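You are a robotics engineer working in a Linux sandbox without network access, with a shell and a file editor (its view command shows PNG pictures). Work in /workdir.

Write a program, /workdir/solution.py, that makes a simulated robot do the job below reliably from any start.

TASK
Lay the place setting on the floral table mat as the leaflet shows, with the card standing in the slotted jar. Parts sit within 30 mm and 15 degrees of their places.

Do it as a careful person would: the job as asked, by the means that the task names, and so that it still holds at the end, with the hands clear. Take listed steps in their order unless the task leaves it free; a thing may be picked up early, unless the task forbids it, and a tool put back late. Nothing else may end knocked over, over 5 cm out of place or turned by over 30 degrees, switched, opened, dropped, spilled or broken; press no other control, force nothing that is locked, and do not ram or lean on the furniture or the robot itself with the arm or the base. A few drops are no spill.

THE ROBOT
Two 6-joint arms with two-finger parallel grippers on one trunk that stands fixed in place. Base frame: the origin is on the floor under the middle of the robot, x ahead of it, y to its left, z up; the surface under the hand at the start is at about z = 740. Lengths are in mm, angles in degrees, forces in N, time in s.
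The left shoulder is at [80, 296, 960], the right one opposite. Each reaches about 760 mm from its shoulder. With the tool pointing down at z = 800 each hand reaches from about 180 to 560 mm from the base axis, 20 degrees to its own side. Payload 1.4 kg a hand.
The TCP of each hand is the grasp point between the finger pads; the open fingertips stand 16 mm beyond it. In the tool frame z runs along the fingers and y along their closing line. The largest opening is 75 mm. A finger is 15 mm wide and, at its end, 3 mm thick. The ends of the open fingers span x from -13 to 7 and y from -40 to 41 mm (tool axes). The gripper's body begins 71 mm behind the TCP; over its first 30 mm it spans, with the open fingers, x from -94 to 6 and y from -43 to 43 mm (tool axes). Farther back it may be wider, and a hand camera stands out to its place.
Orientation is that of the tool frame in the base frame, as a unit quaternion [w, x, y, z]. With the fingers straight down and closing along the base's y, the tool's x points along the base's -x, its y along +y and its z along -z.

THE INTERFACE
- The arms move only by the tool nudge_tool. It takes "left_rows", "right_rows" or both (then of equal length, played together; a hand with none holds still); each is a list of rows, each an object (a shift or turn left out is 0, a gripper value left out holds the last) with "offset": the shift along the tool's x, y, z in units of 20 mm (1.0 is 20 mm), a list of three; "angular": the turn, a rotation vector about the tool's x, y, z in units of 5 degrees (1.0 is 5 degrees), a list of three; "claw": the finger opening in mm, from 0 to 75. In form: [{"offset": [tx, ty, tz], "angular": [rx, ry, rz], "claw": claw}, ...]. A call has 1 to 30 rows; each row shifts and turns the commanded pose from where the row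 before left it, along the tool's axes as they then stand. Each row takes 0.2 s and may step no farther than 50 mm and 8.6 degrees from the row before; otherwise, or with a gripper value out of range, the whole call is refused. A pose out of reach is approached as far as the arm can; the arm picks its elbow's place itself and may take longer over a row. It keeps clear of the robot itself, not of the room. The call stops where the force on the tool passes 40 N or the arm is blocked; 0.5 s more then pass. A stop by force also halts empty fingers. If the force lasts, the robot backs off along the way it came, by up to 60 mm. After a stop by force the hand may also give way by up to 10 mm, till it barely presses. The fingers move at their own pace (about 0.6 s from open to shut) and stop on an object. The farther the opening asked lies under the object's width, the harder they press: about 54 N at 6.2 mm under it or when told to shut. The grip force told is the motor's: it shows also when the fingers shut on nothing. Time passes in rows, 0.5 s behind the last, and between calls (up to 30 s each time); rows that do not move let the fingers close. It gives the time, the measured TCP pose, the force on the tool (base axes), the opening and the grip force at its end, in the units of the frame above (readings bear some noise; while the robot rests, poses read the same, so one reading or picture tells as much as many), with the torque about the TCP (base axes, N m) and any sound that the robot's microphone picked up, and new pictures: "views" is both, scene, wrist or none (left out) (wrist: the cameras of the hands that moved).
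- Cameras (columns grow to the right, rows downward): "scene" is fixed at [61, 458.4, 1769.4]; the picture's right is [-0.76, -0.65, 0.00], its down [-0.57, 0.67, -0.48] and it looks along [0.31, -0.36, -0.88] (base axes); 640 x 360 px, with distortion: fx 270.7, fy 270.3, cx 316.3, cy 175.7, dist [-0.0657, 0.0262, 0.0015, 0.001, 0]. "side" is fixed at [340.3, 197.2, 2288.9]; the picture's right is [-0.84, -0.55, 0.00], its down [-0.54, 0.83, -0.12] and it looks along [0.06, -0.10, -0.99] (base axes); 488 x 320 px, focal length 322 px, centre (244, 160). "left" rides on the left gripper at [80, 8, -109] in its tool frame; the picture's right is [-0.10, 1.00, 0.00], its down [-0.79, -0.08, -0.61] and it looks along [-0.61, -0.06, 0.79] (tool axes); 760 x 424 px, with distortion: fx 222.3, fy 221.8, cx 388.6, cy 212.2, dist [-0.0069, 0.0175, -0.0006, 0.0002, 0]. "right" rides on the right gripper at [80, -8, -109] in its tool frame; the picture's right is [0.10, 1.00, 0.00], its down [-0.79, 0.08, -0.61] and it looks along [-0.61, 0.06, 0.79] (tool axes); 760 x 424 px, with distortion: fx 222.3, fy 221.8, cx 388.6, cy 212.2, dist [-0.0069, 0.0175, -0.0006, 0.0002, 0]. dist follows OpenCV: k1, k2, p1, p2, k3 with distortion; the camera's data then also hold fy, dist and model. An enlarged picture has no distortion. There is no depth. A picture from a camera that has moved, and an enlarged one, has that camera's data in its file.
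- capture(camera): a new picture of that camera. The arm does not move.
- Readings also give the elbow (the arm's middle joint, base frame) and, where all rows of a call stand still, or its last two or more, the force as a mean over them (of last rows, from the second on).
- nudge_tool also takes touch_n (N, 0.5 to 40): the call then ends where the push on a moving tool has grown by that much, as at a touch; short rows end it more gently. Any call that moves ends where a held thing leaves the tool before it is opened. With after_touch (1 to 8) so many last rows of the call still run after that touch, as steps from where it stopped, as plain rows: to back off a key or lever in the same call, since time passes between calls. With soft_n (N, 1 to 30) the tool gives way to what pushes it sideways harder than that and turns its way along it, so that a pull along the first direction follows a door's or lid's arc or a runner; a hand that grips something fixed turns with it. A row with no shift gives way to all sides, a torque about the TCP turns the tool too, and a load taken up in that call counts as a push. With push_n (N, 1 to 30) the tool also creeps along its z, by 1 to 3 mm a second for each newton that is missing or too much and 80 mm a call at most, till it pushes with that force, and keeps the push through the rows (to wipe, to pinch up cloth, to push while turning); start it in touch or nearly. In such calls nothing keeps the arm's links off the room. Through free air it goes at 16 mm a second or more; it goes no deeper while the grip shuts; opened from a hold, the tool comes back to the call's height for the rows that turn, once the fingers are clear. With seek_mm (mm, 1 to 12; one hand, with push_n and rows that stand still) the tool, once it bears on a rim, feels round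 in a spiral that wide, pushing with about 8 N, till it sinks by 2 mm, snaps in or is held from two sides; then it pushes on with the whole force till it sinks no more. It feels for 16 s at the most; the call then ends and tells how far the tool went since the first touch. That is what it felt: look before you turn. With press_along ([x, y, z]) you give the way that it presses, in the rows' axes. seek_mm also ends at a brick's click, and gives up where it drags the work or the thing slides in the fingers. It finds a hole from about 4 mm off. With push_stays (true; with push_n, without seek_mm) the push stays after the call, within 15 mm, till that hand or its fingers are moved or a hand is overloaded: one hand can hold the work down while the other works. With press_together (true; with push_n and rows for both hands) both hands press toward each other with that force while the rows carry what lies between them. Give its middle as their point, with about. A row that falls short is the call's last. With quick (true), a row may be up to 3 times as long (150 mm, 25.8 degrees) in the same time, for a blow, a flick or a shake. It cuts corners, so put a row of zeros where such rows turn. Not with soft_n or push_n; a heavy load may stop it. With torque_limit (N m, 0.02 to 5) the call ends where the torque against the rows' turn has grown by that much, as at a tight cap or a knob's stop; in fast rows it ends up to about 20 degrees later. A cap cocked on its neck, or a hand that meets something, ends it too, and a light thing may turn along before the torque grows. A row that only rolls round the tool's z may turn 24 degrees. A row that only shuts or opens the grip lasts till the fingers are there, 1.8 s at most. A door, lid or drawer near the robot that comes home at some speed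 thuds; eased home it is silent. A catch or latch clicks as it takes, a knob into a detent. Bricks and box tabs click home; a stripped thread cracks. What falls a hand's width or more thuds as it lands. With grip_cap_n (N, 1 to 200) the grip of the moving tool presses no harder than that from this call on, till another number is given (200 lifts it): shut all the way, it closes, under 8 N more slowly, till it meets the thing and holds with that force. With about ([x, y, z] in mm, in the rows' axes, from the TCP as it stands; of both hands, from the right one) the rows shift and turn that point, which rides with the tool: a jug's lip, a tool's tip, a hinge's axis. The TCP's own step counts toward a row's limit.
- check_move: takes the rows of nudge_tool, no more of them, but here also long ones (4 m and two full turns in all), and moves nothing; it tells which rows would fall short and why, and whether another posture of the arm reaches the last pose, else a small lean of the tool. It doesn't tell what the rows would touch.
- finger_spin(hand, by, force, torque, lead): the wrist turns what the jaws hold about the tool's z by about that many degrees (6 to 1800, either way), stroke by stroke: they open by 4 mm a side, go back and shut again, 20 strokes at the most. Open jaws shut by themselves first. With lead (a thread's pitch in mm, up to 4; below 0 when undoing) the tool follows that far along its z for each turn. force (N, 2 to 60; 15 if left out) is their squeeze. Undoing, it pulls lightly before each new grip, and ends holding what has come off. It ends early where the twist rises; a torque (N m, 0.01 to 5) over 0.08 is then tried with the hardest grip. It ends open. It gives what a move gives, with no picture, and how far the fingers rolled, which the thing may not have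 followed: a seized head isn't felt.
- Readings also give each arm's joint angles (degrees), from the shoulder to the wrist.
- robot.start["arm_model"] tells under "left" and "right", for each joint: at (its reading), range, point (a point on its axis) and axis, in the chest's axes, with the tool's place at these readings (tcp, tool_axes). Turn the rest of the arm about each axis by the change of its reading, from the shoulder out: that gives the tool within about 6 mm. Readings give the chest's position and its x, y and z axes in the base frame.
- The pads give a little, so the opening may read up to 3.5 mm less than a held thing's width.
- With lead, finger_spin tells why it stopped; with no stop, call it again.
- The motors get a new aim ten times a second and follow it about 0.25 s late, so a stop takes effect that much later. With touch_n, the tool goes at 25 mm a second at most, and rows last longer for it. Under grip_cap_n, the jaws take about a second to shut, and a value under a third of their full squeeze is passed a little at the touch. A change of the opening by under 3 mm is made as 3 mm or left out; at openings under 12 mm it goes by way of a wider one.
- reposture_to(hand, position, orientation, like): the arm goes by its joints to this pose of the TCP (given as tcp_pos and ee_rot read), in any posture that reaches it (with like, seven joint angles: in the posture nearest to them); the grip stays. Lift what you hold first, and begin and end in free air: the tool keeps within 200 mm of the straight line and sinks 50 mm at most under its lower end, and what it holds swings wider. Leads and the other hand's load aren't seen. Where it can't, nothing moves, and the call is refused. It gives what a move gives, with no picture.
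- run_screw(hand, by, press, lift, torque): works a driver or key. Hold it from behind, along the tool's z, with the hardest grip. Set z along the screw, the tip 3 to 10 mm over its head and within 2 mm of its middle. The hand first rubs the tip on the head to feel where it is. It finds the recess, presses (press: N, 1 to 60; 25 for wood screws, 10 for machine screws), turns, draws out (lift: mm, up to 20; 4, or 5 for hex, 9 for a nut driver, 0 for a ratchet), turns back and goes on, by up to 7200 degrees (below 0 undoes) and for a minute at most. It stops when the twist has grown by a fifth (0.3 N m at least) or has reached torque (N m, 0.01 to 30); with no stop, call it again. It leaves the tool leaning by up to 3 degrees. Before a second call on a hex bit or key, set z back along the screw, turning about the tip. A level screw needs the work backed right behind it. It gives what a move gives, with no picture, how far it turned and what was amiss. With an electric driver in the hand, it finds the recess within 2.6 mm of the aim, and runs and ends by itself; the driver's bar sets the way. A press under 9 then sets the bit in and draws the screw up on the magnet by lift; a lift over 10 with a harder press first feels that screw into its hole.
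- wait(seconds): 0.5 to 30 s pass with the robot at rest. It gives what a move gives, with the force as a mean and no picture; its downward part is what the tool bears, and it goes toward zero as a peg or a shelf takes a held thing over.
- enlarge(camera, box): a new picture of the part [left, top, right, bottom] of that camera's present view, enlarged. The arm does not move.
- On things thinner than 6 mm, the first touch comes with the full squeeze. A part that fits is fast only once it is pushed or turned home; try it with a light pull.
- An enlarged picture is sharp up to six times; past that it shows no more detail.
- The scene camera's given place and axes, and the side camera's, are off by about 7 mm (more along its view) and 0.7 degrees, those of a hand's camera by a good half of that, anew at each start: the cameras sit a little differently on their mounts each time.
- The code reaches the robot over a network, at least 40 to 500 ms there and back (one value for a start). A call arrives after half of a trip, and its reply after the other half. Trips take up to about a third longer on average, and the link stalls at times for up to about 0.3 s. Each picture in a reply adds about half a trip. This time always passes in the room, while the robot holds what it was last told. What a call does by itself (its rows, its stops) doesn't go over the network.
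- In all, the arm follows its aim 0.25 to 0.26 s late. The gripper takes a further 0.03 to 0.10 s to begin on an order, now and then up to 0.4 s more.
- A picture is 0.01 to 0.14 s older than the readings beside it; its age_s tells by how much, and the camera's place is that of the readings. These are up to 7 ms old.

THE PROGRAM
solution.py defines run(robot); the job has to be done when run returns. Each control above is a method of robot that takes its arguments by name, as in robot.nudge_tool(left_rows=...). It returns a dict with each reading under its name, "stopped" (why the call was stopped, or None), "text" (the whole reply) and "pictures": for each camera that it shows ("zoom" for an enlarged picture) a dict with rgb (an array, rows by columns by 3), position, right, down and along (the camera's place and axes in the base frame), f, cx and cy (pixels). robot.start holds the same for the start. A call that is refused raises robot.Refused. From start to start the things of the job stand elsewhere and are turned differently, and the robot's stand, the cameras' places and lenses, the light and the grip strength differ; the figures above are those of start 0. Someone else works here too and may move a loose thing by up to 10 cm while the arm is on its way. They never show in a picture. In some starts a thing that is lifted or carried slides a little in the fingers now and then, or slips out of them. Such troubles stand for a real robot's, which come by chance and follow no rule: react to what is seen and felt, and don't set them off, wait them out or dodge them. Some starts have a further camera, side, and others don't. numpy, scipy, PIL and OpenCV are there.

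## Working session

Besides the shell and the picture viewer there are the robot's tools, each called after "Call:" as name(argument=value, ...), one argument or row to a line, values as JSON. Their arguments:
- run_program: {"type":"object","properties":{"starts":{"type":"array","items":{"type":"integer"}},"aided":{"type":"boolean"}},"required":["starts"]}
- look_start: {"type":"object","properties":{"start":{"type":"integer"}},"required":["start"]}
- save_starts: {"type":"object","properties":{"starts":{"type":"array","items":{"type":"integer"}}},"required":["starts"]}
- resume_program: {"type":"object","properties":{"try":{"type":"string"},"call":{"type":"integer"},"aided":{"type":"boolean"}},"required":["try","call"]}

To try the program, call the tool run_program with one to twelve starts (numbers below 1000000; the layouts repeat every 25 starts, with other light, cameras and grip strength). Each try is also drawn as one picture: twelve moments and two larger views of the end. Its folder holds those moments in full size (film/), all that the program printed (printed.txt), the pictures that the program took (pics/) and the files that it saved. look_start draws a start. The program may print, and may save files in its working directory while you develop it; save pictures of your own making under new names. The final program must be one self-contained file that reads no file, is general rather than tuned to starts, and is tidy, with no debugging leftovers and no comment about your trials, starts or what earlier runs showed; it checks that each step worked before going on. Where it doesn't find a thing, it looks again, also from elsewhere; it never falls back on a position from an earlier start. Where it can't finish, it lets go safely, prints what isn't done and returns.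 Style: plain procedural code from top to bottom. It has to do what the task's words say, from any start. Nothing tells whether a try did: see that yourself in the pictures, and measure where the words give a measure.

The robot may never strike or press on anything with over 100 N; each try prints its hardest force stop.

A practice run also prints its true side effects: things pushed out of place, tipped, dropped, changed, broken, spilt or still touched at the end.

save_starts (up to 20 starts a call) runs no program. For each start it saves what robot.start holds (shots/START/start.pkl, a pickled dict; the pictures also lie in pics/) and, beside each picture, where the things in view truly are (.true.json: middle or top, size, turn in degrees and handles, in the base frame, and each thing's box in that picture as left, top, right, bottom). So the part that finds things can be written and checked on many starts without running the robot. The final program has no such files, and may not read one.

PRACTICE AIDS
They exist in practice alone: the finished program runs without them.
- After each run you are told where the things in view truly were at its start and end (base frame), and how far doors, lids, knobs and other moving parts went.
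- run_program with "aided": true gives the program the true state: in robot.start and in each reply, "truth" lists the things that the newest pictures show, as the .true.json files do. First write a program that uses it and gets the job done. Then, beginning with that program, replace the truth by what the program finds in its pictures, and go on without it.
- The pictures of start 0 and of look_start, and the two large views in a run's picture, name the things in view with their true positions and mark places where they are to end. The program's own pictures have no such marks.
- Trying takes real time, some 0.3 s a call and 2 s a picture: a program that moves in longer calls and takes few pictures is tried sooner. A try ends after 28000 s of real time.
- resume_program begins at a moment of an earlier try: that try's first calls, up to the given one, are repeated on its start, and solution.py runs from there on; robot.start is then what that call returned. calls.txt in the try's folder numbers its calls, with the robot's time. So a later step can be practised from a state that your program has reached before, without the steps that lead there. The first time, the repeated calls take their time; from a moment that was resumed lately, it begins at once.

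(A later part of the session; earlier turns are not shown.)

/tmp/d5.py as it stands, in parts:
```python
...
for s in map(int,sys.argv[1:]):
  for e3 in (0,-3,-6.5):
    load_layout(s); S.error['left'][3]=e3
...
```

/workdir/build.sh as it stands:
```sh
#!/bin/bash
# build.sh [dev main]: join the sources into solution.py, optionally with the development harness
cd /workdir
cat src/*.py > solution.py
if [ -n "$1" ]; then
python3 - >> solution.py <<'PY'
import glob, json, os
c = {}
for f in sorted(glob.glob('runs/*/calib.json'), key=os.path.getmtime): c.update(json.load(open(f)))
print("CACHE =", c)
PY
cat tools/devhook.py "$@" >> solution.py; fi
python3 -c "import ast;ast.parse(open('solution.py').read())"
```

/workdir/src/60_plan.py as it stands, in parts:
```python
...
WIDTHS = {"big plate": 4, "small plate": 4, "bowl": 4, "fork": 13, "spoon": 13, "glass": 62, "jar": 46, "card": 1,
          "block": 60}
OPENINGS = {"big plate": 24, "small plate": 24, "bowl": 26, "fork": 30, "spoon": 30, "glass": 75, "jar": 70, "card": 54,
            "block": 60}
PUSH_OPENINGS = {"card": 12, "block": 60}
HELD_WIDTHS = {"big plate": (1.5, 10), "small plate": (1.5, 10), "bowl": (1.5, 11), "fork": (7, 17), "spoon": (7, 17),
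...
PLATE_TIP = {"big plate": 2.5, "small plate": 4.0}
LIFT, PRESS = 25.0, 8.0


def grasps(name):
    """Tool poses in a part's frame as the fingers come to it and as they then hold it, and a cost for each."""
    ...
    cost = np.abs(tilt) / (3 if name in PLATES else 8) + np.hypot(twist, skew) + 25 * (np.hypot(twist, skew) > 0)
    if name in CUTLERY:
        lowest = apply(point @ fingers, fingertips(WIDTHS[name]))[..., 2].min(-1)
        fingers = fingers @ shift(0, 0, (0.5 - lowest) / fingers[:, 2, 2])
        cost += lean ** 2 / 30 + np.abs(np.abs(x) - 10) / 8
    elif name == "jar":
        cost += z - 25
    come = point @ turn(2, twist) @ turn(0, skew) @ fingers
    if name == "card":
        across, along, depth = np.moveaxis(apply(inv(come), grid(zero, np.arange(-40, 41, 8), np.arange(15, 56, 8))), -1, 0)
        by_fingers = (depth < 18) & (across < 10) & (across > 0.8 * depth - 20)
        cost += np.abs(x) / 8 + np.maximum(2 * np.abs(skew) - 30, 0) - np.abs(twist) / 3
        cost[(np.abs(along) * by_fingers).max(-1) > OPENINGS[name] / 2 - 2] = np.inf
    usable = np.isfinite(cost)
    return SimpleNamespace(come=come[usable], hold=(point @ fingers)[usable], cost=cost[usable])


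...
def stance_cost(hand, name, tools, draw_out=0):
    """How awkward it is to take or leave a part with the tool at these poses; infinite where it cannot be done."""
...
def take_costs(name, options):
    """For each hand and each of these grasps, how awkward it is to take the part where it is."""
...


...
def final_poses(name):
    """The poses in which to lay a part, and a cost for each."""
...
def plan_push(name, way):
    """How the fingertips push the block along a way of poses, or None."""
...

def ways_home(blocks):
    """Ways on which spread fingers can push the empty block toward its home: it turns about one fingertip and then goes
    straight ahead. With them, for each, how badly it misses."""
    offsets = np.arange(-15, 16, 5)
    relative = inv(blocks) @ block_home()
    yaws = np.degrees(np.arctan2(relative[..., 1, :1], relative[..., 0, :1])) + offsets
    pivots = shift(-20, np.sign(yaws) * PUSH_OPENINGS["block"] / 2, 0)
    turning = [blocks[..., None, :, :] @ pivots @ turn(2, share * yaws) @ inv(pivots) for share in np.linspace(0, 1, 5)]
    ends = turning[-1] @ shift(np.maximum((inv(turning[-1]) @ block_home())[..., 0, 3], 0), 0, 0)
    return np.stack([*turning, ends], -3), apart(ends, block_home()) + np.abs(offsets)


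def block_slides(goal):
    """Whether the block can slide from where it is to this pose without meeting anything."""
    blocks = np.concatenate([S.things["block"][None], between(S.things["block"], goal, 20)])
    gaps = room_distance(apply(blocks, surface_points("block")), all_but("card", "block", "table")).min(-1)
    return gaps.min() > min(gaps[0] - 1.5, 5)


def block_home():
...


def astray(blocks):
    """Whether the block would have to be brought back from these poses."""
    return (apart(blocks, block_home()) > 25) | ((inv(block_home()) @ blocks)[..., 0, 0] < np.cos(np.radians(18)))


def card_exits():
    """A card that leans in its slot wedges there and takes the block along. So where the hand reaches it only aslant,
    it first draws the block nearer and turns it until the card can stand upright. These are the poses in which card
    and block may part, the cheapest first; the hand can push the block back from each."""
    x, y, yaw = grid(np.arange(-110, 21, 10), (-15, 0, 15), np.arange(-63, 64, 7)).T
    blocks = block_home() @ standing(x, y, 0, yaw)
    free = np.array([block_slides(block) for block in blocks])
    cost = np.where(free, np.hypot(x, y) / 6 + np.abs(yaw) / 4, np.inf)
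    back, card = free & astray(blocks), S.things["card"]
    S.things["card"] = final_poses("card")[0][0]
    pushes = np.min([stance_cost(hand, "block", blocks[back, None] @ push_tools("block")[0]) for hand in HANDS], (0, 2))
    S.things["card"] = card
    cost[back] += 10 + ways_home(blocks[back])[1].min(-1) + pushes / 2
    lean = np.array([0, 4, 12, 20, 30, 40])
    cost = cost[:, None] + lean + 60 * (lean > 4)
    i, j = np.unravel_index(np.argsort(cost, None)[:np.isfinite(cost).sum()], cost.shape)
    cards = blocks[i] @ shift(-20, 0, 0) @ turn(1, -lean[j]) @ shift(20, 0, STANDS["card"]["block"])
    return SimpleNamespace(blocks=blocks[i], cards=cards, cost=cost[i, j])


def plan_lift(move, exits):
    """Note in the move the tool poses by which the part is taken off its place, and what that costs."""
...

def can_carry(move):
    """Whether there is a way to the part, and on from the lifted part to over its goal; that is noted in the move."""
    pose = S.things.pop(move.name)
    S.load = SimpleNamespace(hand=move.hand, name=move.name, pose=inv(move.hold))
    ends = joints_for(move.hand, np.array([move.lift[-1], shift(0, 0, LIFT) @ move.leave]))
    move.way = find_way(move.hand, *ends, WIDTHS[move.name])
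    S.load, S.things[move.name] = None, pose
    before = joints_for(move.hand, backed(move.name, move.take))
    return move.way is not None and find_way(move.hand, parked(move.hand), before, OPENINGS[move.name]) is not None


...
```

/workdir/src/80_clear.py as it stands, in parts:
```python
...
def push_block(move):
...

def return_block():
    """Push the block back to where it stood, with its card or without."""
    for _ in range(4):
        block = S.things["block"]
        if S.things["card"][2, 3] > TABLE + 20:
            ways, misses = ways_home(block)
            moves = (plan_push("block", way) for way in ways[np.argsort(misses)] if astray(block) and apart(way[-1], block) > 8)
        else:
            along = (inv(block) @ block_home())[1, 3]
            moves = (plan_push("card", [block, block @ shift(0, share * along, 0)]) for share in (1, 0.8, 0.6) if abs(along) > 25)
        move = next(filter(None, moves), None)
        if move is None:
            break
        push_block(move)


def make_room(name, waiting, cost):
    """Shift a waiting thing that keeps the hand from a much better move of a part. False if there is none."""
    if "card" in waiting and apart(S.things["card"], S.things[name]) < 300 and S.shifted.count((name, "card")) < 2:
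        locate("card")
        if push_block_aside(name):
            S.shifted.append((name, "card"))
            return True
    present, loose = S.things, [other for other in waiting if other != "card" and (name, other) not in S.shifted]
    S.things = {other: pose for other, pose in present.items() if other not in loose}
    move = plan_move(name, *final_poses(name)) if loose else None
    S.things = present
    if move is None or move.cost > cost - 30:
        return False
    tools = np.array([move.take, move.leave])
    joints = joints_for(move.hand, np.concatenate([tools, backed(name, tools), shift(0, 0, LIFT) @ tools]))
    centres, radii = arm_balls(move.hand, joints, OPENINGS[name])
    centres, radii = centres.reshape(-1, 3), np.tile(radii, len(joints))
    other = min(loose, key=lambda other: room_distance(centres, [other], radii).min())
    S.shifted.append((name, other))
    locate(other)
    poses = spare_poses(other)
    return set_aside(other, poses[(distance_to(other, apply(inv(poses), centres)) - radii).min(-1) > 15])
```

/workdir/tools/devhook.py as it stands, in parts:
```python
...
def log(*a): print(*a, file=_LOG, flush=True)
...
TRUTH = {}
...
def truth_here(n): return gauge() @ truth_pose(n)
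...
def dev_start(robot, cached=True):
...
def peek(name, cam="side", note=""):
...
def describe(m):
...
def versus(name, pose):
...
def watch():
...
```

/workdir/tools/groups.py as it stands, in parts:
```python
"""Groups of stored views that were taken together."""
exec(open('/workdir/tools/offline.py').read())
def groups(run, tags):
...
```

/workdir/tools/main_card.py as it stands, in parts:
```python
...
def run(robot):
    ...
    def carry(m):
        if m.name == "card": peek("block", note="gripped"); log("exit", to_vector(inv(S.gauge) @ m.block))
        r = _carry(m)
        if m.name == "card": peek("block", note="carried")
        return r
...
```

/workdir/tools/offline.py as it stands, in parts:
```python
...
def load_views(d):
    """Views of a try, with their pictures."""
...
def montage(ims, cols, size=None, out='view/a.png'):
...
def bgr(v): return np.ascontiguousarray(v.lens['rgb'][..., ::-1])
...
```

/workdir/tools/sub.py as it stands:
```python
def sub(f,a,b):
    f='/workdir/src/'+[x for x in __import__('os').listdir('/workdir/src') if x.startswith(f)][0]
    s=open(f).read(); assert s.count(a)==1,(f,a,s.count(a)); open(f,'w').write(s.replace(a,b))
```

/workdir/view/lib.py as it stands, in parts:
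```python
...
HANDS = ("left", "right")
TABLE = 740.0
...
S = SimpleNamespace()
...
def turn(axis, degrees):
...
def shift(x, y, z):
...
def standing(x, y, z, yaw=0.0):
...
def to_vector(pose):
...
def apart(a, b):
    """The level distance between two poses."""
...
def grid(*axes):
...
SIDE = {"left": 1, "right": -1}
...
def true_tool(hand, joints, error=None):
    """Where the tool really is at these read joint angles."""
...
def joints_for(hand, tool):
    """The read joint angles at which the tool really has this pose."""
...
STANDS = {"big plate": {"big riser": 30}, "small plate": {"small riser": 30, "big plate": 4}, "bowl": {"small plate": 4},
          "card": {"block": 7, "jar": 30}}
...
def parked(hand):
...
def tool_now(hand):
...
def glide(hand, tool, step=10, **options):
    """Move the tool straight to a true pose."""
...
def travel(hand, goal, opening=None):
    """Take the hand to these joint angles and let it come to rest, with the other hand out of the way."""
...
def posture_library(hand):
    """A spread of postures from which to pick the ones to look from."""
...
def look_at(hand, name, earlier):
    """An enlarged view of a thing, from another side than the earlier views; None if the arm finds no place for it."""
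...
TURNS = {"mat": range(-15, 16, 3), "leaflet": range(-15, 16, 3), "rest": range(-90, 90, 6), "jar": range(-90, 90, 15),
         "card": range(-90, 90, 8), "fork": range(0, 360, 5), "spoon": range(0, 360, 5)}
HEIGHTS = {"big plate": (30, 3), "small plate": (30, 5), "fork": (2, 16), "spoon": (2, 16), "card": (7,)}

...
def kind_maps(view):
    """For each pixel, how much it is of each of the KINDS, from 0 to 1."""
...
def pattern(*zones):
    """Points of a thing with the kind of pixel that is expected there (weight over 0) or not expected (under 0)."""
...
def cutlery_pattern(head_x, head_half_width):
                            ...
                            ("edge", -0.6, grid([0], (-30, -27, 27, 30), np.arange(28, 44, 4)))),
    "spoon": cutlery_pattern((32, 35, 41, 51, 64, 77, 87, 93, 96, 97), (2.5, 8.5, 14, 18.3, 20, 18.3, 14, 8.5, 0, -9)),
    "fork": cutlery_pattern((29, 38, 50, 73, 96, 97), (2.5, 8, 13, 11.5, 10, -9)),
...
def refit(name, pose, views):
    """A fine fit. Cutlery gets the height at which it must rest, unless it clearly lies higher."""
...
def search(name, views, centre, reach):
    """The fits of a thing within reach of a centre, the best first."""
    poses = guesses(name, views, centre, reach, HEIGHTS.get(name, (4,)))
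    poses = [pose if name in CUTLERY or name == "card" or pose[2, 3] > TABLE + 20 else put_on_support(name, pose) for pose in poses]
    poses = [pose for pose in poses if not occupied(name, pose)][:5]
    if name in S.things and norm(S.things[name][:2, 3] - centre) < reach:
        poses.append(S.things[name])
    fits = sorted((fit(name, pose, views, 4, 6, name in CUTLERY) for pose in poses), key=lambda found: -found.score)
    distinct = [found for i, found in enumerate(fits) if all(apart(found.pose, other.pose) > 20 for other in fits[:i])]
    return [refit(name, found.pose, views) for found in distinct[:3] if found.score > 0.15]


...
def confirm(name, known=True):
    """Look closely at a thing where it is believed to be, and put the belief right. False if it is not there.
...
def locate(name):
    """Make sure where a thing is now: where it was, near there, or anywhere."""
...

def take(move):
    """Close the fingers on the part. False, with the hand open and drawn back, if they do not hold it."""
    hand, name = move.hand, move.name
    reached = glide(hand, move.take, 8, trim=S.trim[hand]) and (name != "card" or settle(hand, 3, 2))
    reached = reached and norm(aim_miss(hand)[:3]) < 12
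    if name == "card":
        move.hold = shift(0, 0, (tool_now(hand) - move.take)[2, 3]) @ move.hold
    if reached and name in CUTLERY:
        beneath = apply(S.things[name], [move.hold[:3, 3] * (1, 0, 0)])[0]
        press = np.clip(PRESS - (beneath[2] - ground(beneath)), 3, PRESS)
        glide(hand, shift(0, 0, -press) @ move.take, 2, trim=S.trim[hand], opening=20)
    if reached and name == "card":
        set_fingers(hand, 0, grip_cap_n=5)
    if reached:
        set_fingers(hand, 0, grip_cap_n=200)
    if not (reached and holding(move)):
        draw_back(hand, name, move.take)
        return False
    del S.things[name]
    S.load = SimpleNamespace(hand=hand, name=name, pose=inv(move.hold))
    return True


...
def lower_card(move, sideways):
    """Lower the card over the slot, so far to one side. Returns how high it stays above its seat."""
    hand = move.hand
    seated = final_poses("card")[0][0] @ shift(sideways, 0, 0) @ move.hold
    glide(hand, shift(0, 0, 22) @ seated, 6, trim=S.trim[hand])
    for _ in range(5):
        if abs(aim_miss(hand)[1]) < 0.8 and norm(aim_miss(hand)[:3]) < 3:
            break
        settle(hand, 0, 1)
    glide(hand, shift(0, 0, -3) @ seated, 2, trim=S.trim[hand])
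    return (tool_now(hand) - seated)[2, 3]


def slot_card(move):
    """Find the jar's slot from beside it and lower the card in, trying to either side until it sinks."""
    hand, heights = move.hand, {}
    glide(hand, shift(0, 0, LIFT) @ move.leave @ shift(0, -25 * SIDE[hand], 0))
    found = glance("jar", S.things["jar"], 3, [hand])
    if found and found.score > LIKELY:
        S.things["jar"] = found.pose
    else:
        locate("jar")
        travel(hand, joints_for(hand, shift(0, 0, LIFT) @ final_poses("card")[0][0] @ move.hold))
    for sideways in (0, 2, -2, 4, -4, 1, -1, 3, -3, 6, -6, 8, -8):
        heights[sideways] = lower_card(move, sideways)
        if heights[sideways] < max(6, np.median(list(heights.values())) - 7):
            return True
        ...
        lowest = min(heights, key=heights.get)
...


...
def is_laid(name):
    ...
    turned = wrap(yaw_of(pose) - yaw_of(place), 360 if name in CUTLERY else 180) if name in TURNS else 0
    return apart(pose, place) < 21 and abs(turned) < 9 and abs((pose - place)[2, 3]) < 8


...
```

```bash
cd /workdir && grep -v '^#' runs/029_start67/log.txt | cut -c1-170 | head -50; cat > /tmp/v1.py <<'EOF'
exec(open('/workdir/tools/offline.py').read())
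vs,D=load_views(sys.argv[1]); calls=list(map(int,sys.argv[2:]))
ims=[]
for v in vs:
    if v.call in calls:
        im=bgr(v); cv2.putText(im,f"{v.call} {v.tag}",(5,20),0,0.7,(0,0,255),2); ims.append(im)
montage(ims,3,(507,283))
EOF
python3 /tmp/v1.py runs/029_start67 28 29 30 31 32 33 34 43 55 57 59 69
```

```text
gauge [ 0.9  0.2  0.   0.   0.  -0. ]
   PEEK start block ([710.0, 232.0, 750.0], 'yaw', -103.0, 'tilt', 0, [740.0, 760.0])
search @11 jar v2 0.81 seen1.0 [541 316 740 -87] err[-1  0  0] yaw-1 next[] (1s)
plan_move @11 jar         l c   7 last q[ 3 65 55 63 19 80]->[-17  48  86  34  -9 -25] mis0 lean0 at[ 0.  0. 25.] out0 (1s)
glance @16 jar 0.66 seen1.0 moved[1. 1.] [542 317 740 -88] err[1 1 0] yaw-2 (0s)
take @19 jar True width 44.9 (0s)
search @29 jar v2 0.61 seen1.0 [490 169 745  -2] err[-2  2  0] yaw-0 next[0.36] (1s)
glance @30 mat none (0s)
lay @30 jar DONE off [ 3. -0.  0. -2.] (8s)
search @34 card v2 0.89 seen0.7 [713 236 747 -13] err[2 4 0] yaw0 next[0.27] (1s)
search @36 card v3 0.86 seen0.7 [713 234 746 -13] err[2 3 0] yaw0 next[0.54] (3s)
search @38 card v4 0.90 seen0.7 [713 234 746 -13] err[2 2 0] yaw-0 next[0.44] (3s)
plan_move @38 card        l c 188 last q[   3   76   51   11   15 -105]->[  1  54  73  60  29 -86] mis55 lean42 at[ 0. 16. 46.] out0 (11s)
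plan_move @38 card        l c 181 last q[ 3 76 48  6 37 55]->[  3  57  68  70  59 101] mis55 lean28 at[-0. 32. 46.] out0 (7s)
make_room @38 card False (7s)
glance @43 card 0.88 seen0.6 moved[-3.  2.] [710 236 746 -12] err[-1  5  0] yaw1 (0s)
take @49 card True width 0.4 (0s)
   PEEK gripped block ([774.0, 241.0, 761.0], 'yaw', -66.0, 'tilt', 46, [740.0, 783.0])
exit [608.  274.1 739.5   0.    0.   21.8]
   PEEK carried block ([615.0, 255.0, 750.0], 'yaw', -69.0, 'tilt', 0, [740.0, 760.0])
glance @55 jar 0.26 seen0.9 moved[-1. -5.] [489 164 745  -2] err[12  3  0] yaw22 (0s)
search @59 jar v2 0.60 seen1.0 [474 164 745 -23] err[-3  2  0] yaw1 next[0.32, 0.29] (1s)
slot_card @63 True (4s)
search @71 card v2 0.32 seen1.0 [499 187 747   1] err[27 35  2] yaw24 next[0.22, 0.21] (2s)
search @73 card v3 0.26 seen1.0 [499 187 747   1] err[27 35  2] yaw24 next[0.18] (2s)
search @80 card v3 0.33 seen1.0 [499   4 747  80] err[  27 -147    2] yaw-77 next[0.19] (2s)
search @84 card v2 NONE (2s)
search @104 card v8 0.38 seen1.0 [256 191 747   0] err[-216   40    2] yaw23 next[0.25, 0.2] (4s)
search @109 card v2 0.28 seen1.0 [245 220 747 -89] err[-227   68    2] yaw-66 next[0.18] (2s)
search @128 card v8 0.28 seen1.0 [ 169 -114  747   -4] err[-303 -266    2] yaw19 next[0.19, 0.16] (3s)
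the card is not to be found
   PEEK  card ([471.0, 152.0, 772.0], 'yaw', -113.0, 'tilt', 0, [745.0, 800.0])
   PEEK  block None
```

View /workdir/view/a.png

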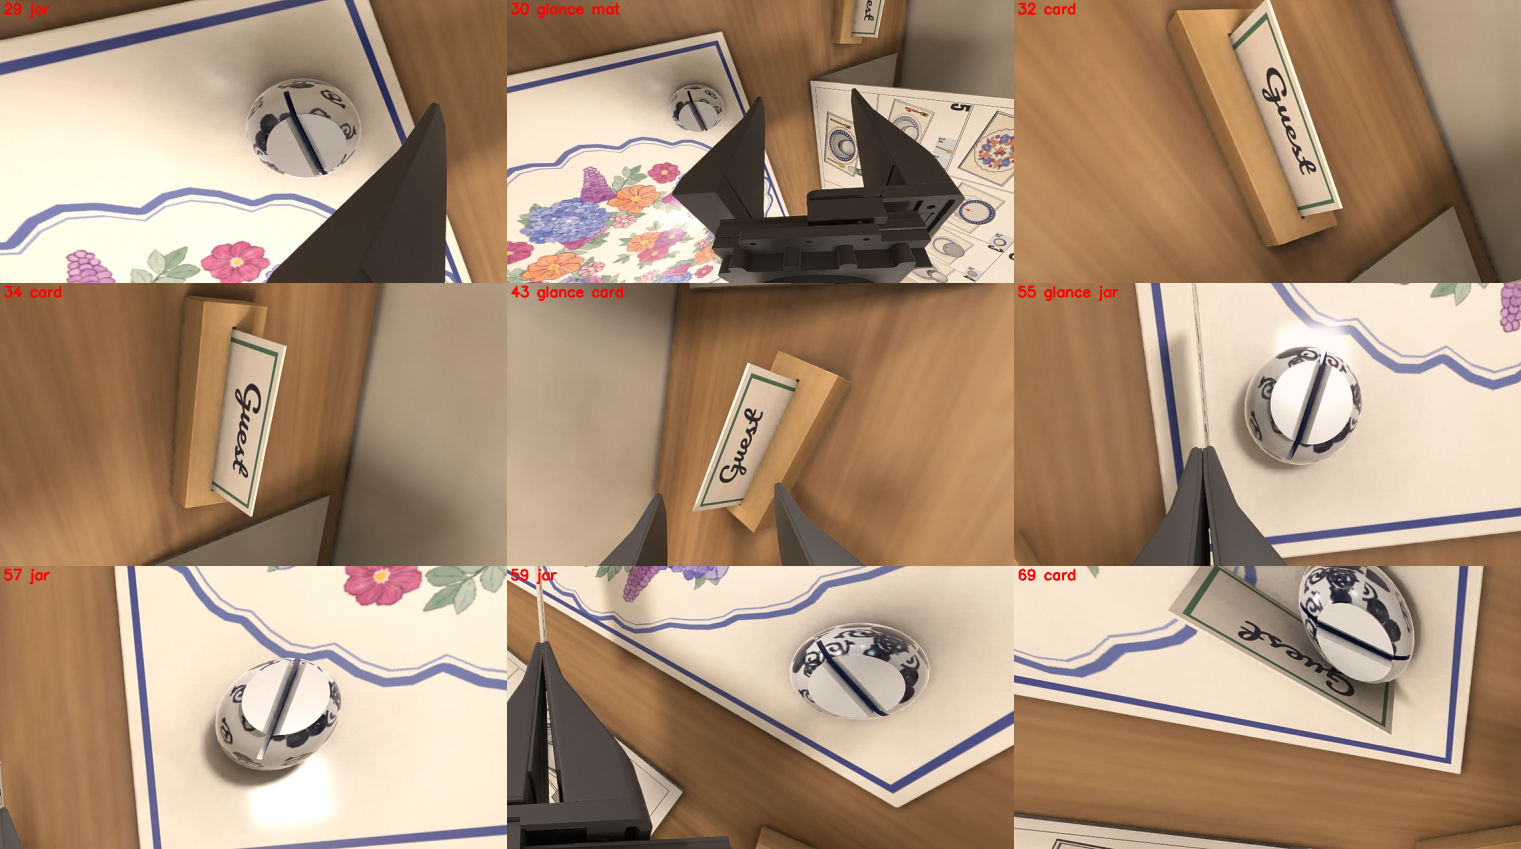

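```bash
cd /workdir && cat >> tools/offline.py <<'EOF'
def load_state(d, call):
    """The beliefs of a try at the first view from this call on."""
    vs, D = load_views(d); v = next(v for v in vs if v.call >= call)
    S.things = dict(v.things); S.aim = {h: parked(h) for h in HANDS}; S.library = {h: posture_library(h) for h in HANDS}
    S.shifted = []; S.block_home = None; S.wood = D['wood']; S.gauge = D['gauge']; TRUTH.clear(); TRUTH.update(v.truth)
    return vs
EOF
cat > /tmp/d8.py <<'EOF'
exec(open('/workdir/tools/offline.py').read())
load_state('runs/029_start67',43)
print(S.error['left'].round(1)); print({n:to_vector(p)[[0,1,5]].round().tolist() for n,p in S.things.items()})
o=grasps('card'); tc=take_costs('card',o)[0]; goal=final_poses('card')[0][0]
ex=card_exits(); print(len(ex.cost))
ok=np.flatnonzero(np.isfinite(tc)); 
lc=stance_cost('left','card',goal@o.hold[ok])
seen=set()
for i,l in sorted(zip(ok,lc),key=lambda t:tc[t[0]]):
    k=o.hold[i].tobytes()
    if k in seen: continue
    seen.add(k)
    m=SimpleNamespace(name='card',hand='left',cost=0,take=S.things['card']@o.come[i],hold=o.hold[i],come=o.come[i],draw_out=0,leave=goal@o.hold[i],last=True)
    plan_lift(m,ex)
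    w=np.isfinite(m.cost+l) and can_carry(m)
    print(f"take {tc[i]:.0f} (opt {o.cost[i]:.0f}) leave {l:.0f} exit {m.cost:.0f} way {w}", describe(m)[20:])
EOF
python3 /tmp/d8.py
```

```text
[ 0.2  0.3  0.2 -5.9  0.8 -0.3 -0.1  0.3  1.6 -0.  -1.3  0.  -2.3  0.4  4.5 -0.3 -0.1 -0.   0.   0.1  0.1  0.7]
{'trunk': [0.0, 0.0, 0.0], 'mat': [367.0, -0.0, -0.0], 'walls': [367.0, -0.0, -0.0], 'table': [367.0, -0.0, -0.0], 'big plate': [278.0, 394.0, 13.0], 'small plate': [255.0, -368.0, -7.0], 'bowl': [495.0, -313.0, 179.0], 'fork': [513.0, 453.0, -91.0], 'spoon': [567.0, 453.0, -91.0], 'glass': [494.0, -451.0, 54.0], 'big riser': [278.0, 394.0, 13.0], 'small riser': [255.0, -368.0, -7.0], 'rest': [540.0, 450.0, -1.0], 'leaflet': [597.0, -0.0, -0.0], 'block': [713.0, 234.0, -13.0], 'jar': [490.0, 169.0, -2.0], 'card': [713.0, 234.0, -13.0]}
1806
take 111 (opt 102) leave 14 exit 112 way False last q[ 3 76 48  6 37 55]->[  3  57  68  70  59 101] mis55 lean28 at[-0. 32. 46.]
take 115 (opt 83) leave 9 exit 113 way False last q[ 2 80 36 16 39 50]->[ 1 55 71 65 59 97] mis52 lean21 at[-0. 16. 46.]
take 124 (opt 118) leave inf exit 45 way False last q[  0  73  49   8   0 -44]->[ -23   70   37   98  -42 -117] mis59 lean35 at[ 0. 32. 46.]
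take 126 (opt 109) leave inf exit 46 way False last q[ -2  70  63 -11  -4 -33]->[ -26   92    1  127  -53 -131] mis66 lean28 at[ 0. 32. 46.]
take 132 (opt 128) leave 0 exit 53 way True last q[   3   76   51   11   15 -105]->[  1  54  73  60  29 -86] mis55 lean42 at[ 0. 16. 46.]
take 133 (opt 111) leave 4 exit 113 way False last q[ 2 76 50  6 44 66]->[-1 54 73 61 60 93] mis50 lean35 at[ 0.  0. 46.]
take 133 (opt 130) leave 0 exit 52 way True last q[   4   78   46   14   16 -104]->[  3  55  72  62  29 -84] mis55 lean42 at[ 0. 32. 46.]
take 134 (opt 121) leave 0 exit 62 way True last q[  0  76  44  22   7 -98]->[ -6  51  73  61  15 -93] mis48 lean42 at[ 0.  0. 46.]
take 136 (opt 127) leave inf exit 96 way False last q[ -1  75  44  16  -4 -63]->[ -18   57   57   81  -29 -107] mis48 lean42 at[ 0. 32. 46.]
take 136 (opt 107) leave 0 exit 54 way True last q[   2   80   38   25   16 -108]->[ -1  54  74  59  30 -88] mis50 lean35 at[ 0.  0. 46.]
take 136 (opt 123) leave 0 exit 59 way True last q[  1  78  39  25   8 -97]->[ -4  51  73  62  15 -91] mis48 lean42 at[ 0. 16. 46.]
take 143 (opt 125) leave inf exit 52 way False last q[ -2  73  47  15  -5 -64]->[ -20   59   53   83  -29 -109] mis48 lean42 at[ 0. 16. 46.]
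take 144 (opt 129) leave 3 exit 52 way True last q[ 3 80 36 22 39 83]->[-2 51 72 63 45 91] mis48 lean42 at[-0. 32. 46.]
take 155 (opt 128) leave 0 exit 61 way True last q[   5   83   43    8   31 -105]->[  2  59  73  59  44 -83] mis55 lean42 at[ 0.  0. 46.]
```

```bash
cd /workdir && cat > /tmp/v2.py <<'EOF'
exec(open('/workdir/tools/offline.py').read())
ims=[]
for d in sorted(glob.glob('runs/02[89]_*')):
    vs,D=load_views(d); S.wood=D['wood']
    for v in [v for v in vs if v.tag=='block'][:2]:
        im=bgr(v); cv2.putText(im,d[5:],(5,20),0,0.7,(0,0,255),2)
        m=kind_maps(v)
        ims.append(im); ims.append(np.ascontiguousarray((m[...,[0,5,6]]*255).astype(np.uint8)))
print(len(ims))
montage(ims[0:32],6,(304,170))
EOF
python3 /tmp/v2.py
```

```text
32
```

View /workdir/view/a.png

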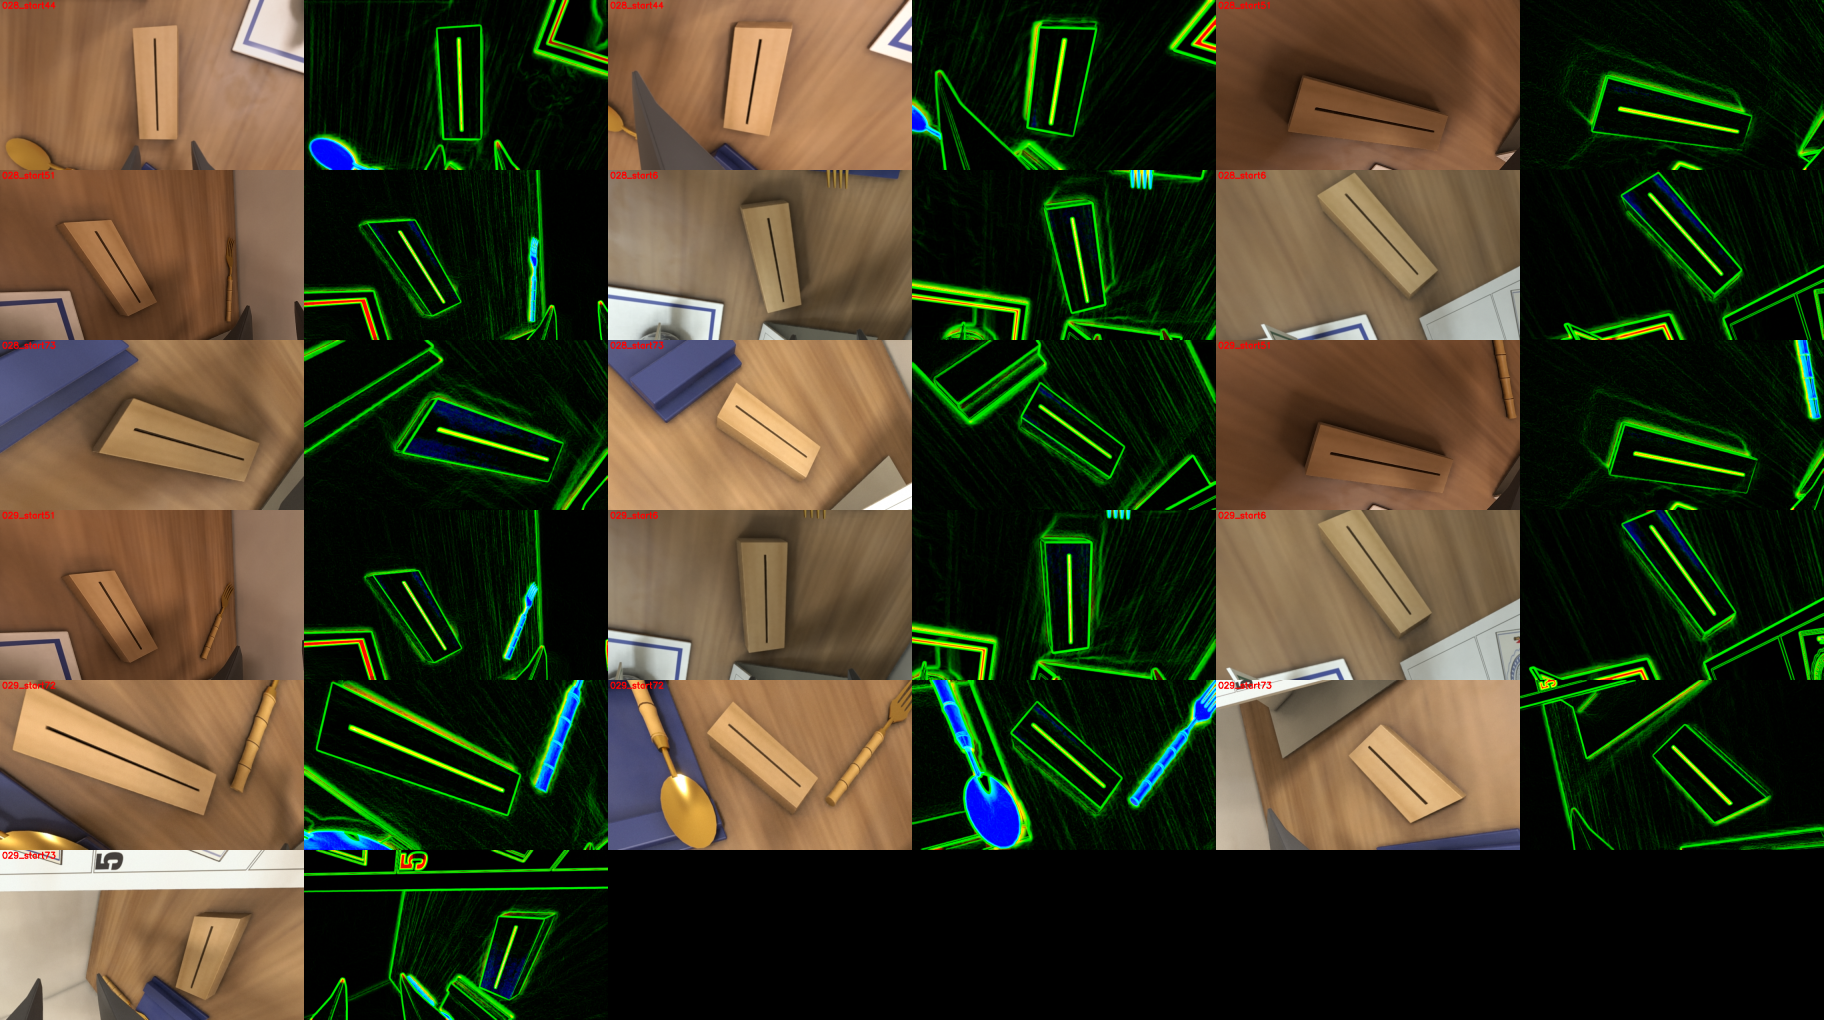

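```bash
cd /workdir && python3 - <<'EOF'
exec(open('tools/sub.py').read())
sub('50','''    "spoon": cutlery_pattern(''','''    "block": pattern(("dark", 1, grid((-0.7, 0, 0.7), np.arange(-39, 40, 3), [19.5])),
                     ("edge", 1, grid((-1.5, 1.5), np.arange(-39, 40, 3), [19.5])),
                     ("edge", 0.6, np.vstack([grid((-20, 20), np.arange(-48, 49, 8), [20]), grid((-14, -5, 5, 14), (-50, 50), [20])])),
                     ("edge", -1.5, grid((-14, -9, 9, 14), np.arange(-42, 43, 7), [20])), ("dark", -0.5, grid([0], (-47, -44, 44, 47), [20])),
                     ("pale", -1, grid((-12, 12), np.arange(-42, 43, 14), [20]))),
    "spoon": cutlery_pattern(''')
sub('50','"card": range(-90, 90, 8), "fork"','"card": range(-90, 90, 8), "block": range(-90, 90, 6), "fork"')
sub('50','"card": (7,)}','"card": (7,), "block": (0,)}')
EOF
cat > /tmp/v3.py <<'EOF'
exec(open('/workdir/tools/offline.py').read())
for d in sorted(glob.glob('runs/02[89]_*')):
    vs,D=load_views(d); S.wood=D['wood']; S.gauge=D['gauge']
    b=[v for v in vs if v.tag=='block'][:2]
    if not b: continue
    TRUTH.clear(); TRUTH.update(b[0].truth); T=truth_here('block')
    for k in range(3):
        S.things=dict(b[0].things); r=np.random.default_rng(k)
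        S.things['block']=T@standing(*r.uniform(-25,25,2),0,r.uniform(-30,30))
        t=time.time(); f=search('block',b,S.things['block'][:2,3],50)
        print(d[5:],[f"{x.score:.2f}" for x in f], versus('block',f[0].pose) if f else None, round(time.time()-t,1))
EOF
python3 /tmp/v3.py
```

```text
028_start44 ['0.64', '0.43', '0.29'] [597 283 740  18] err[ 0 -1  0] yaw-0 0.9
028_start44 ['0.63', '0.40', '0.39'] [597 283 740  18] err[ 0 -1  0] yaw-0 0.7
028_start44 ['0.63', '0.40', '0.41'] [597 283 740  18] err[ 0 -1  0] yaw-0 0.7
028_start51 ['0.85', '0.59', '0.53'] [629 200 740  20] err[-1 -2  0] yaw0 0.9
028_start51 ['0.86', '0.50'] [629 200 740  20] err[-1 -2  0] yaw0 0.6
028_start51 ['0.85', '0.60', '0.50'] [629 200 740  20] err[-1 -2  0] yaw0 0.7
028_start6 ['0.84', '0.55', '0.50'] [584 343 740  25] err[1 1 0] yaw0 1.2
028_start6 ['0.84', '0.56'] [584 343 740  25] err[1 1 0] yaw0 1.0
028_start6 ['0.84', '0.50'] [584 343 740  25] err[1 1 0] yaw0 1.0
028_start73 ['0.57', '0.35', '0.29'] [672 213 740  25] err[ 0 -1  0] yaw-0 0.8
028_start73 ['0.58', '0.34', '0.34'] [672 213 740  25] err[ 0 -1  0] yaw-0 0.7
028_start73 ['0.57', '0.34', '0.32'] [672 212 740  25] err[ 0 -1  0] yaw-0 0.9
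029_start51 ['0.89', '0.37'] [632 191 740  20] err[ 0 -3  0] yaw0 1.0
029_start51 ['0.65', '0.71'] [628 202 740  20] err[-4  8  0] yaw0 0.7
029_start51 ['0.89', '0.61', '0.53'] [632 191 740  20] err[ 0 -3  0] yaw-0 1.0
029_start6 ['0.85'] [601 345 740  18] err[1 1 0] yaw0 0.8
029_start6 ['0.85', '0.57', '0.56'] [601 345 740  18] err[1 1 0] yaw0 0.8
029_start6 ['0.85'] [601 345 740  18] err[1 1 0] yaw0 0.6
029_start72 ['0.57', '0.28', '0.33'] [652 338 740  31] err[-2  3  0] yaw-0 1.3
029_start72 ['0.53', '0.34', '0.36'] [650 338 740  31] err[-4  3  0] yaw0 0.8
029_start72 ['0.45', '0.31', '0.27'] [652 338 740  31] err[-2  3  0] yaw-0 0.8
029_start73 ['0.63', '0.33', '0.37'] [654 205 740  25] err[-2  2  0] yaw-0 1.3
029_start73 ['0.63', '0.18'] [654 206 740  25] err[-2  2  0] yaw-0 1.0
029_start73 ['0.63', '0.40'] [654 206 740  25] err[-2  2  0] yaw-0 0.8
```

```bash
cd /workdir && python3 - <<'EOF'
exec(open('tools/sub.py').read())
sub('50','''    return [refit(name, found.pose, views) for found in distinct[:3] if found.score > 0.15]
''','''    return sorted((refit(name, found.pose, views) for found in distinct[:3] if found.score > 0.15), key=lambda found: -found.score)
''')
s=open('src/60_plan.py').read()
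a=s.index('def ways_home('); b=s.index('def block_slides(')
s=s[:a]+s[b:]
a=s.index('def astray('); b=s.index('def card_exits(')
s=s[:a]+'''def block_miss(blocks):
    """How far from its home the block is at these poses, with its turn counted in."""
    cosine = np.clip((inv(block_home()) @ blocks)[..., 0, 0], -1, 1)
    return np.hypot(apart(blocks, block_home()), 1.7 * np.degrees(np.arccos(cosine)))


def ways_home(blocks):
    """Ways on which spread fingers can push the empty block toward its home: a curve as tight as it will take, and
    then straight ahead."""
    relative = inv(blocks) @ block_home()
    yaws = np.degrees(np.arctan2(relative[..., 1, :1], relative[..., 0, :1])) + np.arange(-24, 25, 4)
    pivots = shift(0, np.sign(yaws) * PUSH_RADIUS, 0)
    curves = [blocks[..., None, :, :] @ pivots @ turn(2, share * yaws) @ inv(pivots) for share in np.linspace(0, 1, 5)]
    ends = curves[-1] @ shift(np.maximum((inv(curves[-1]) @ block_home())[..., 0, 3], 0), 0, 0)
    return np.stack([*curves, ends], -3)


'''+s[b:]
open('src/60_plan.py','w').write(s)
sub('60','''    back, card = free & astray(blocks), S.things["card"]
''','''    back, card = free & (block_miss(blocks) > NEAR_HOME), S.things["card"]
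''')
sub('60','''    cost[back] += 10 + ways_home(blocks[back])[1].min(-1) + pushes / 2
''','''    miss = block_miss(ways_home(blocks[back])[..., -1, :, :]).min(-1)
    cost[back] += 10 + miss / 2 + 2 * np.maximum(miss - NEAR_HOME, 0) + pushes / 2
''')
sub('60','''LIFT, PRESS = 25.0, 8.0
''','''LIFT, PRESS = 25.0, 8.0
PUSH_RADIUS, NEAR_HOME = 82.0, 30.0
''')
sub('60','"card": 54,\n            "block": 60}','"card": 54,\n            "block": 68}')
sub('60','PUSH_OPENINGS = {"card": 12, "block": 60}','PUSH_OPENINGS = {"card": 12, "block": 68}')
sub('60','          "block": 60}\nOPEN','          "block": 68}\nOPEN')

s=open('src/80_clear.py').read()
a=s.index('def return_block('); b=s.index('def make_room(')
s=s[:a]+'''def return_block():
    """Push the block back to where it stood, with its card or without."""
    for _ in range(3 * (S.block_home is not None)):
        if S.things["card"][2, 3] > TABLE + 20:
            name = "block"
            confirm(name)
            ways = ways_home(S.things["block"])
        else:
            name, along = "card", (inv(S.things["block"]) @ block_home())[1, 3]
            ways = S.things["block"] @ shift(0, along * np.array([(0, 1), (0, 0.8), (0, 0.6)]), 0)
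        miss, misses = block_miss(S.things["block"]), block_miss(ways[:, -1])
        moves = (plan_push(name, ways[i]) for i in np.argsort(misses) if miss > max(NEAR_HOME, misses[i] + 8))
        move = next(filter(None, moves), None)
        if move is None:
            break
        push_block(move)


'''+s[b:]
open('src/80_clear.py','w').write(s)

sub('70','''    if name == "card":
        move.hold = shift(0, 0, (tool_now(hand) - move.take)[2, 3]) @ move.hold
''','')
sub('70','''    del S.things[name]
    S.load =''','''    if name == "card":
        allow_for_depth(move)
    del S.things[name]
    S.load =''')
sub('70','''def take(move):''','''def allow_for_depth(move):
    """Tell from the hand's height how deep the card sits in the fingers, and shift the rest of the move to suit."""
    lean = np.arccos(min((move.come @ inv(move.hold))[2, 2], 1))
    height, seat = (tool_now(move.hand) - S.things["card"])[2, 3], STANDS["card"]["block"]
    depth = (height + seat - 20 * np.sin(lean)) / np.cos(lean) - seat
    change = inv(move.hold) @ shift(0, 0, np.clip(depth - move.hold[2, 3], -10, 20)) @ move.hold
    move.hold, move.lift, move.leave = move.hold @ change, move.lift @ change, move.leave @ change
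    move.way = joints_for(move.hand, true_tool(move.hand, move.way) @ change)


def take(move):''')
sub('70','''    glide(hand, shift(0, 0, LIFT) @ move.leave @ shift(0, -25 * SIDE[hand], 0))
''','''    glide(hand, over(move) @ shift(0, -25 * SIDE[hand], 0))
''')
sub('70','''        locate("jar")
        travel(hand, joints_for(hand, shift(0, 0, LIFT) @ final_poses("card")[0][0] @ move.hold))
''','''        locate("jar")
    move.leave = final_poses("card")[0][0] @ move.hold
    if not travel(hand, joints_for(hand, over(move))):
        return False
''')
sub('70','''    seated = final_poses("card")[0][0] @ shift(sideways, 0, 0) @ move.hold
''','''    seated = move.leave @ inv(move.hold) @ shift(sideways, 0, 0) @ move.hold
''')
sub('60','''np.array([move.lift[-1], shift(0, 0, LIFT) @ move.leave]))''','''np.array([move.lift[-1], over(move)]))''')
sub('60','''def can_carry(''','''def over(move):
    """The tool's pose before the part is lowered to its goal."""
    return shift(0, 0, LIFT + 12 * (move.name == "card")) @ move.leave


def can_carry(''')
sub('90','''    return apart(pose, place) < 21 and abs(turned) < 9 and abs((pose - place)[2, 3]) < 8
''','''    distance, angle, height = (25, 12, 18) if name == "card" else (21, 9, 8)
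    return apart(pose, place) < distance and abs(turned) < angle and abs((pose - place)[2, 3]) < height
''')
EOF
sed -i 's/log("exit", to_vector(inv(S.gauge) @ m.block))/log("exit", to_vector(inv(S.gauge) @ getattr(m, "block", S.gauge)), "hold", m.hold[:3, 3])/; /v = look_at("left", "block"/d' tools/main_card.py
sed -i 's/for e3 in (0,-3,-6.5)/for e3 in (0,-6.5)/' /tmp/d5.py; python3 /tmp/d5.py 1 17 22 23
```

```text
1 0 l c  99 last q[-2 74 45 23 53 62]->[-9 54 74 37 59 73] mis39 lean14 at[  0. -16.  46.] exit [-40. -15.  35.] 4.0 13
1 -6.5 l c 135 last q[-5 71 56  7 40 50]->[-8 62 59 52 59 74] mis52 lean21 at[  0. -16.  46.] exit [-50. -15.  42.] 4.0 8
17 0 l c 111 last q[ 0 75 44 18 49 55]->[-5 45 92 34 60 79] mis39 lean14 at[  0. -32.  46.] exit [-50. -15.  49.] 0.0 12
17 -6.5 l c 136 last q[-2 74 51  6 36 46]->[-5 50 81 46 60 80] mis52 lean21 at[  0. -32.  46.] exit [-60. -15.  56.] 0.0 8
22 0 l c 146 last q[ 6 69 46 41 42 77]->[-15  54  67  44  44  69] mis50 lean14 at[  0. -32.  46.] exit [-30. -15.  56.] 4.0 10
22 -6.5 l c 221 last q[ 5 68 52 29 33 64]->[-12  63  50  62  44  73] mis63 lean21 at[  0. -16.  46.] exit [-20.  -0.  35.] 30.0 7
23 0 l c 115 last q[-1 74 49  4 36 40]->[-9 54 74 36 59 72] mis50 lean14 at[-0. 32. 46.] exit [-90. -15.  35.] 0.0 8
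23 -6.5 l c 153 last q[-4 78 44  4 28 47]->[-10  62  60  48  59  70] mis55 lean28 at[-0. 16. 46.] exit [-90. -15.  35.] 0.0 6
```

```bash
cd /workdir && cat > tools/main_full.py <<'EOF'
_run, _wake, _calibrate_arms = run, wake, calibrate_arms
@guarded
def run(robot):
    global wake, calibrate_arms
    dev_start(robot); watch()
    wake = calibrate_arms = lambda *a: None
    _run(robot)
    log("cpu", time.process_time())
    log("block believed", to_vector(inv(S.gauge) @ S.things["block"]), "home", to_vector(inv(S.gauge) @ block_home()))
    if S.block_home is not None: look_at("left", "block", []); peek("block", "left")
EOF
./build.sh tools/main_full.py
```

```text
(no output)
```

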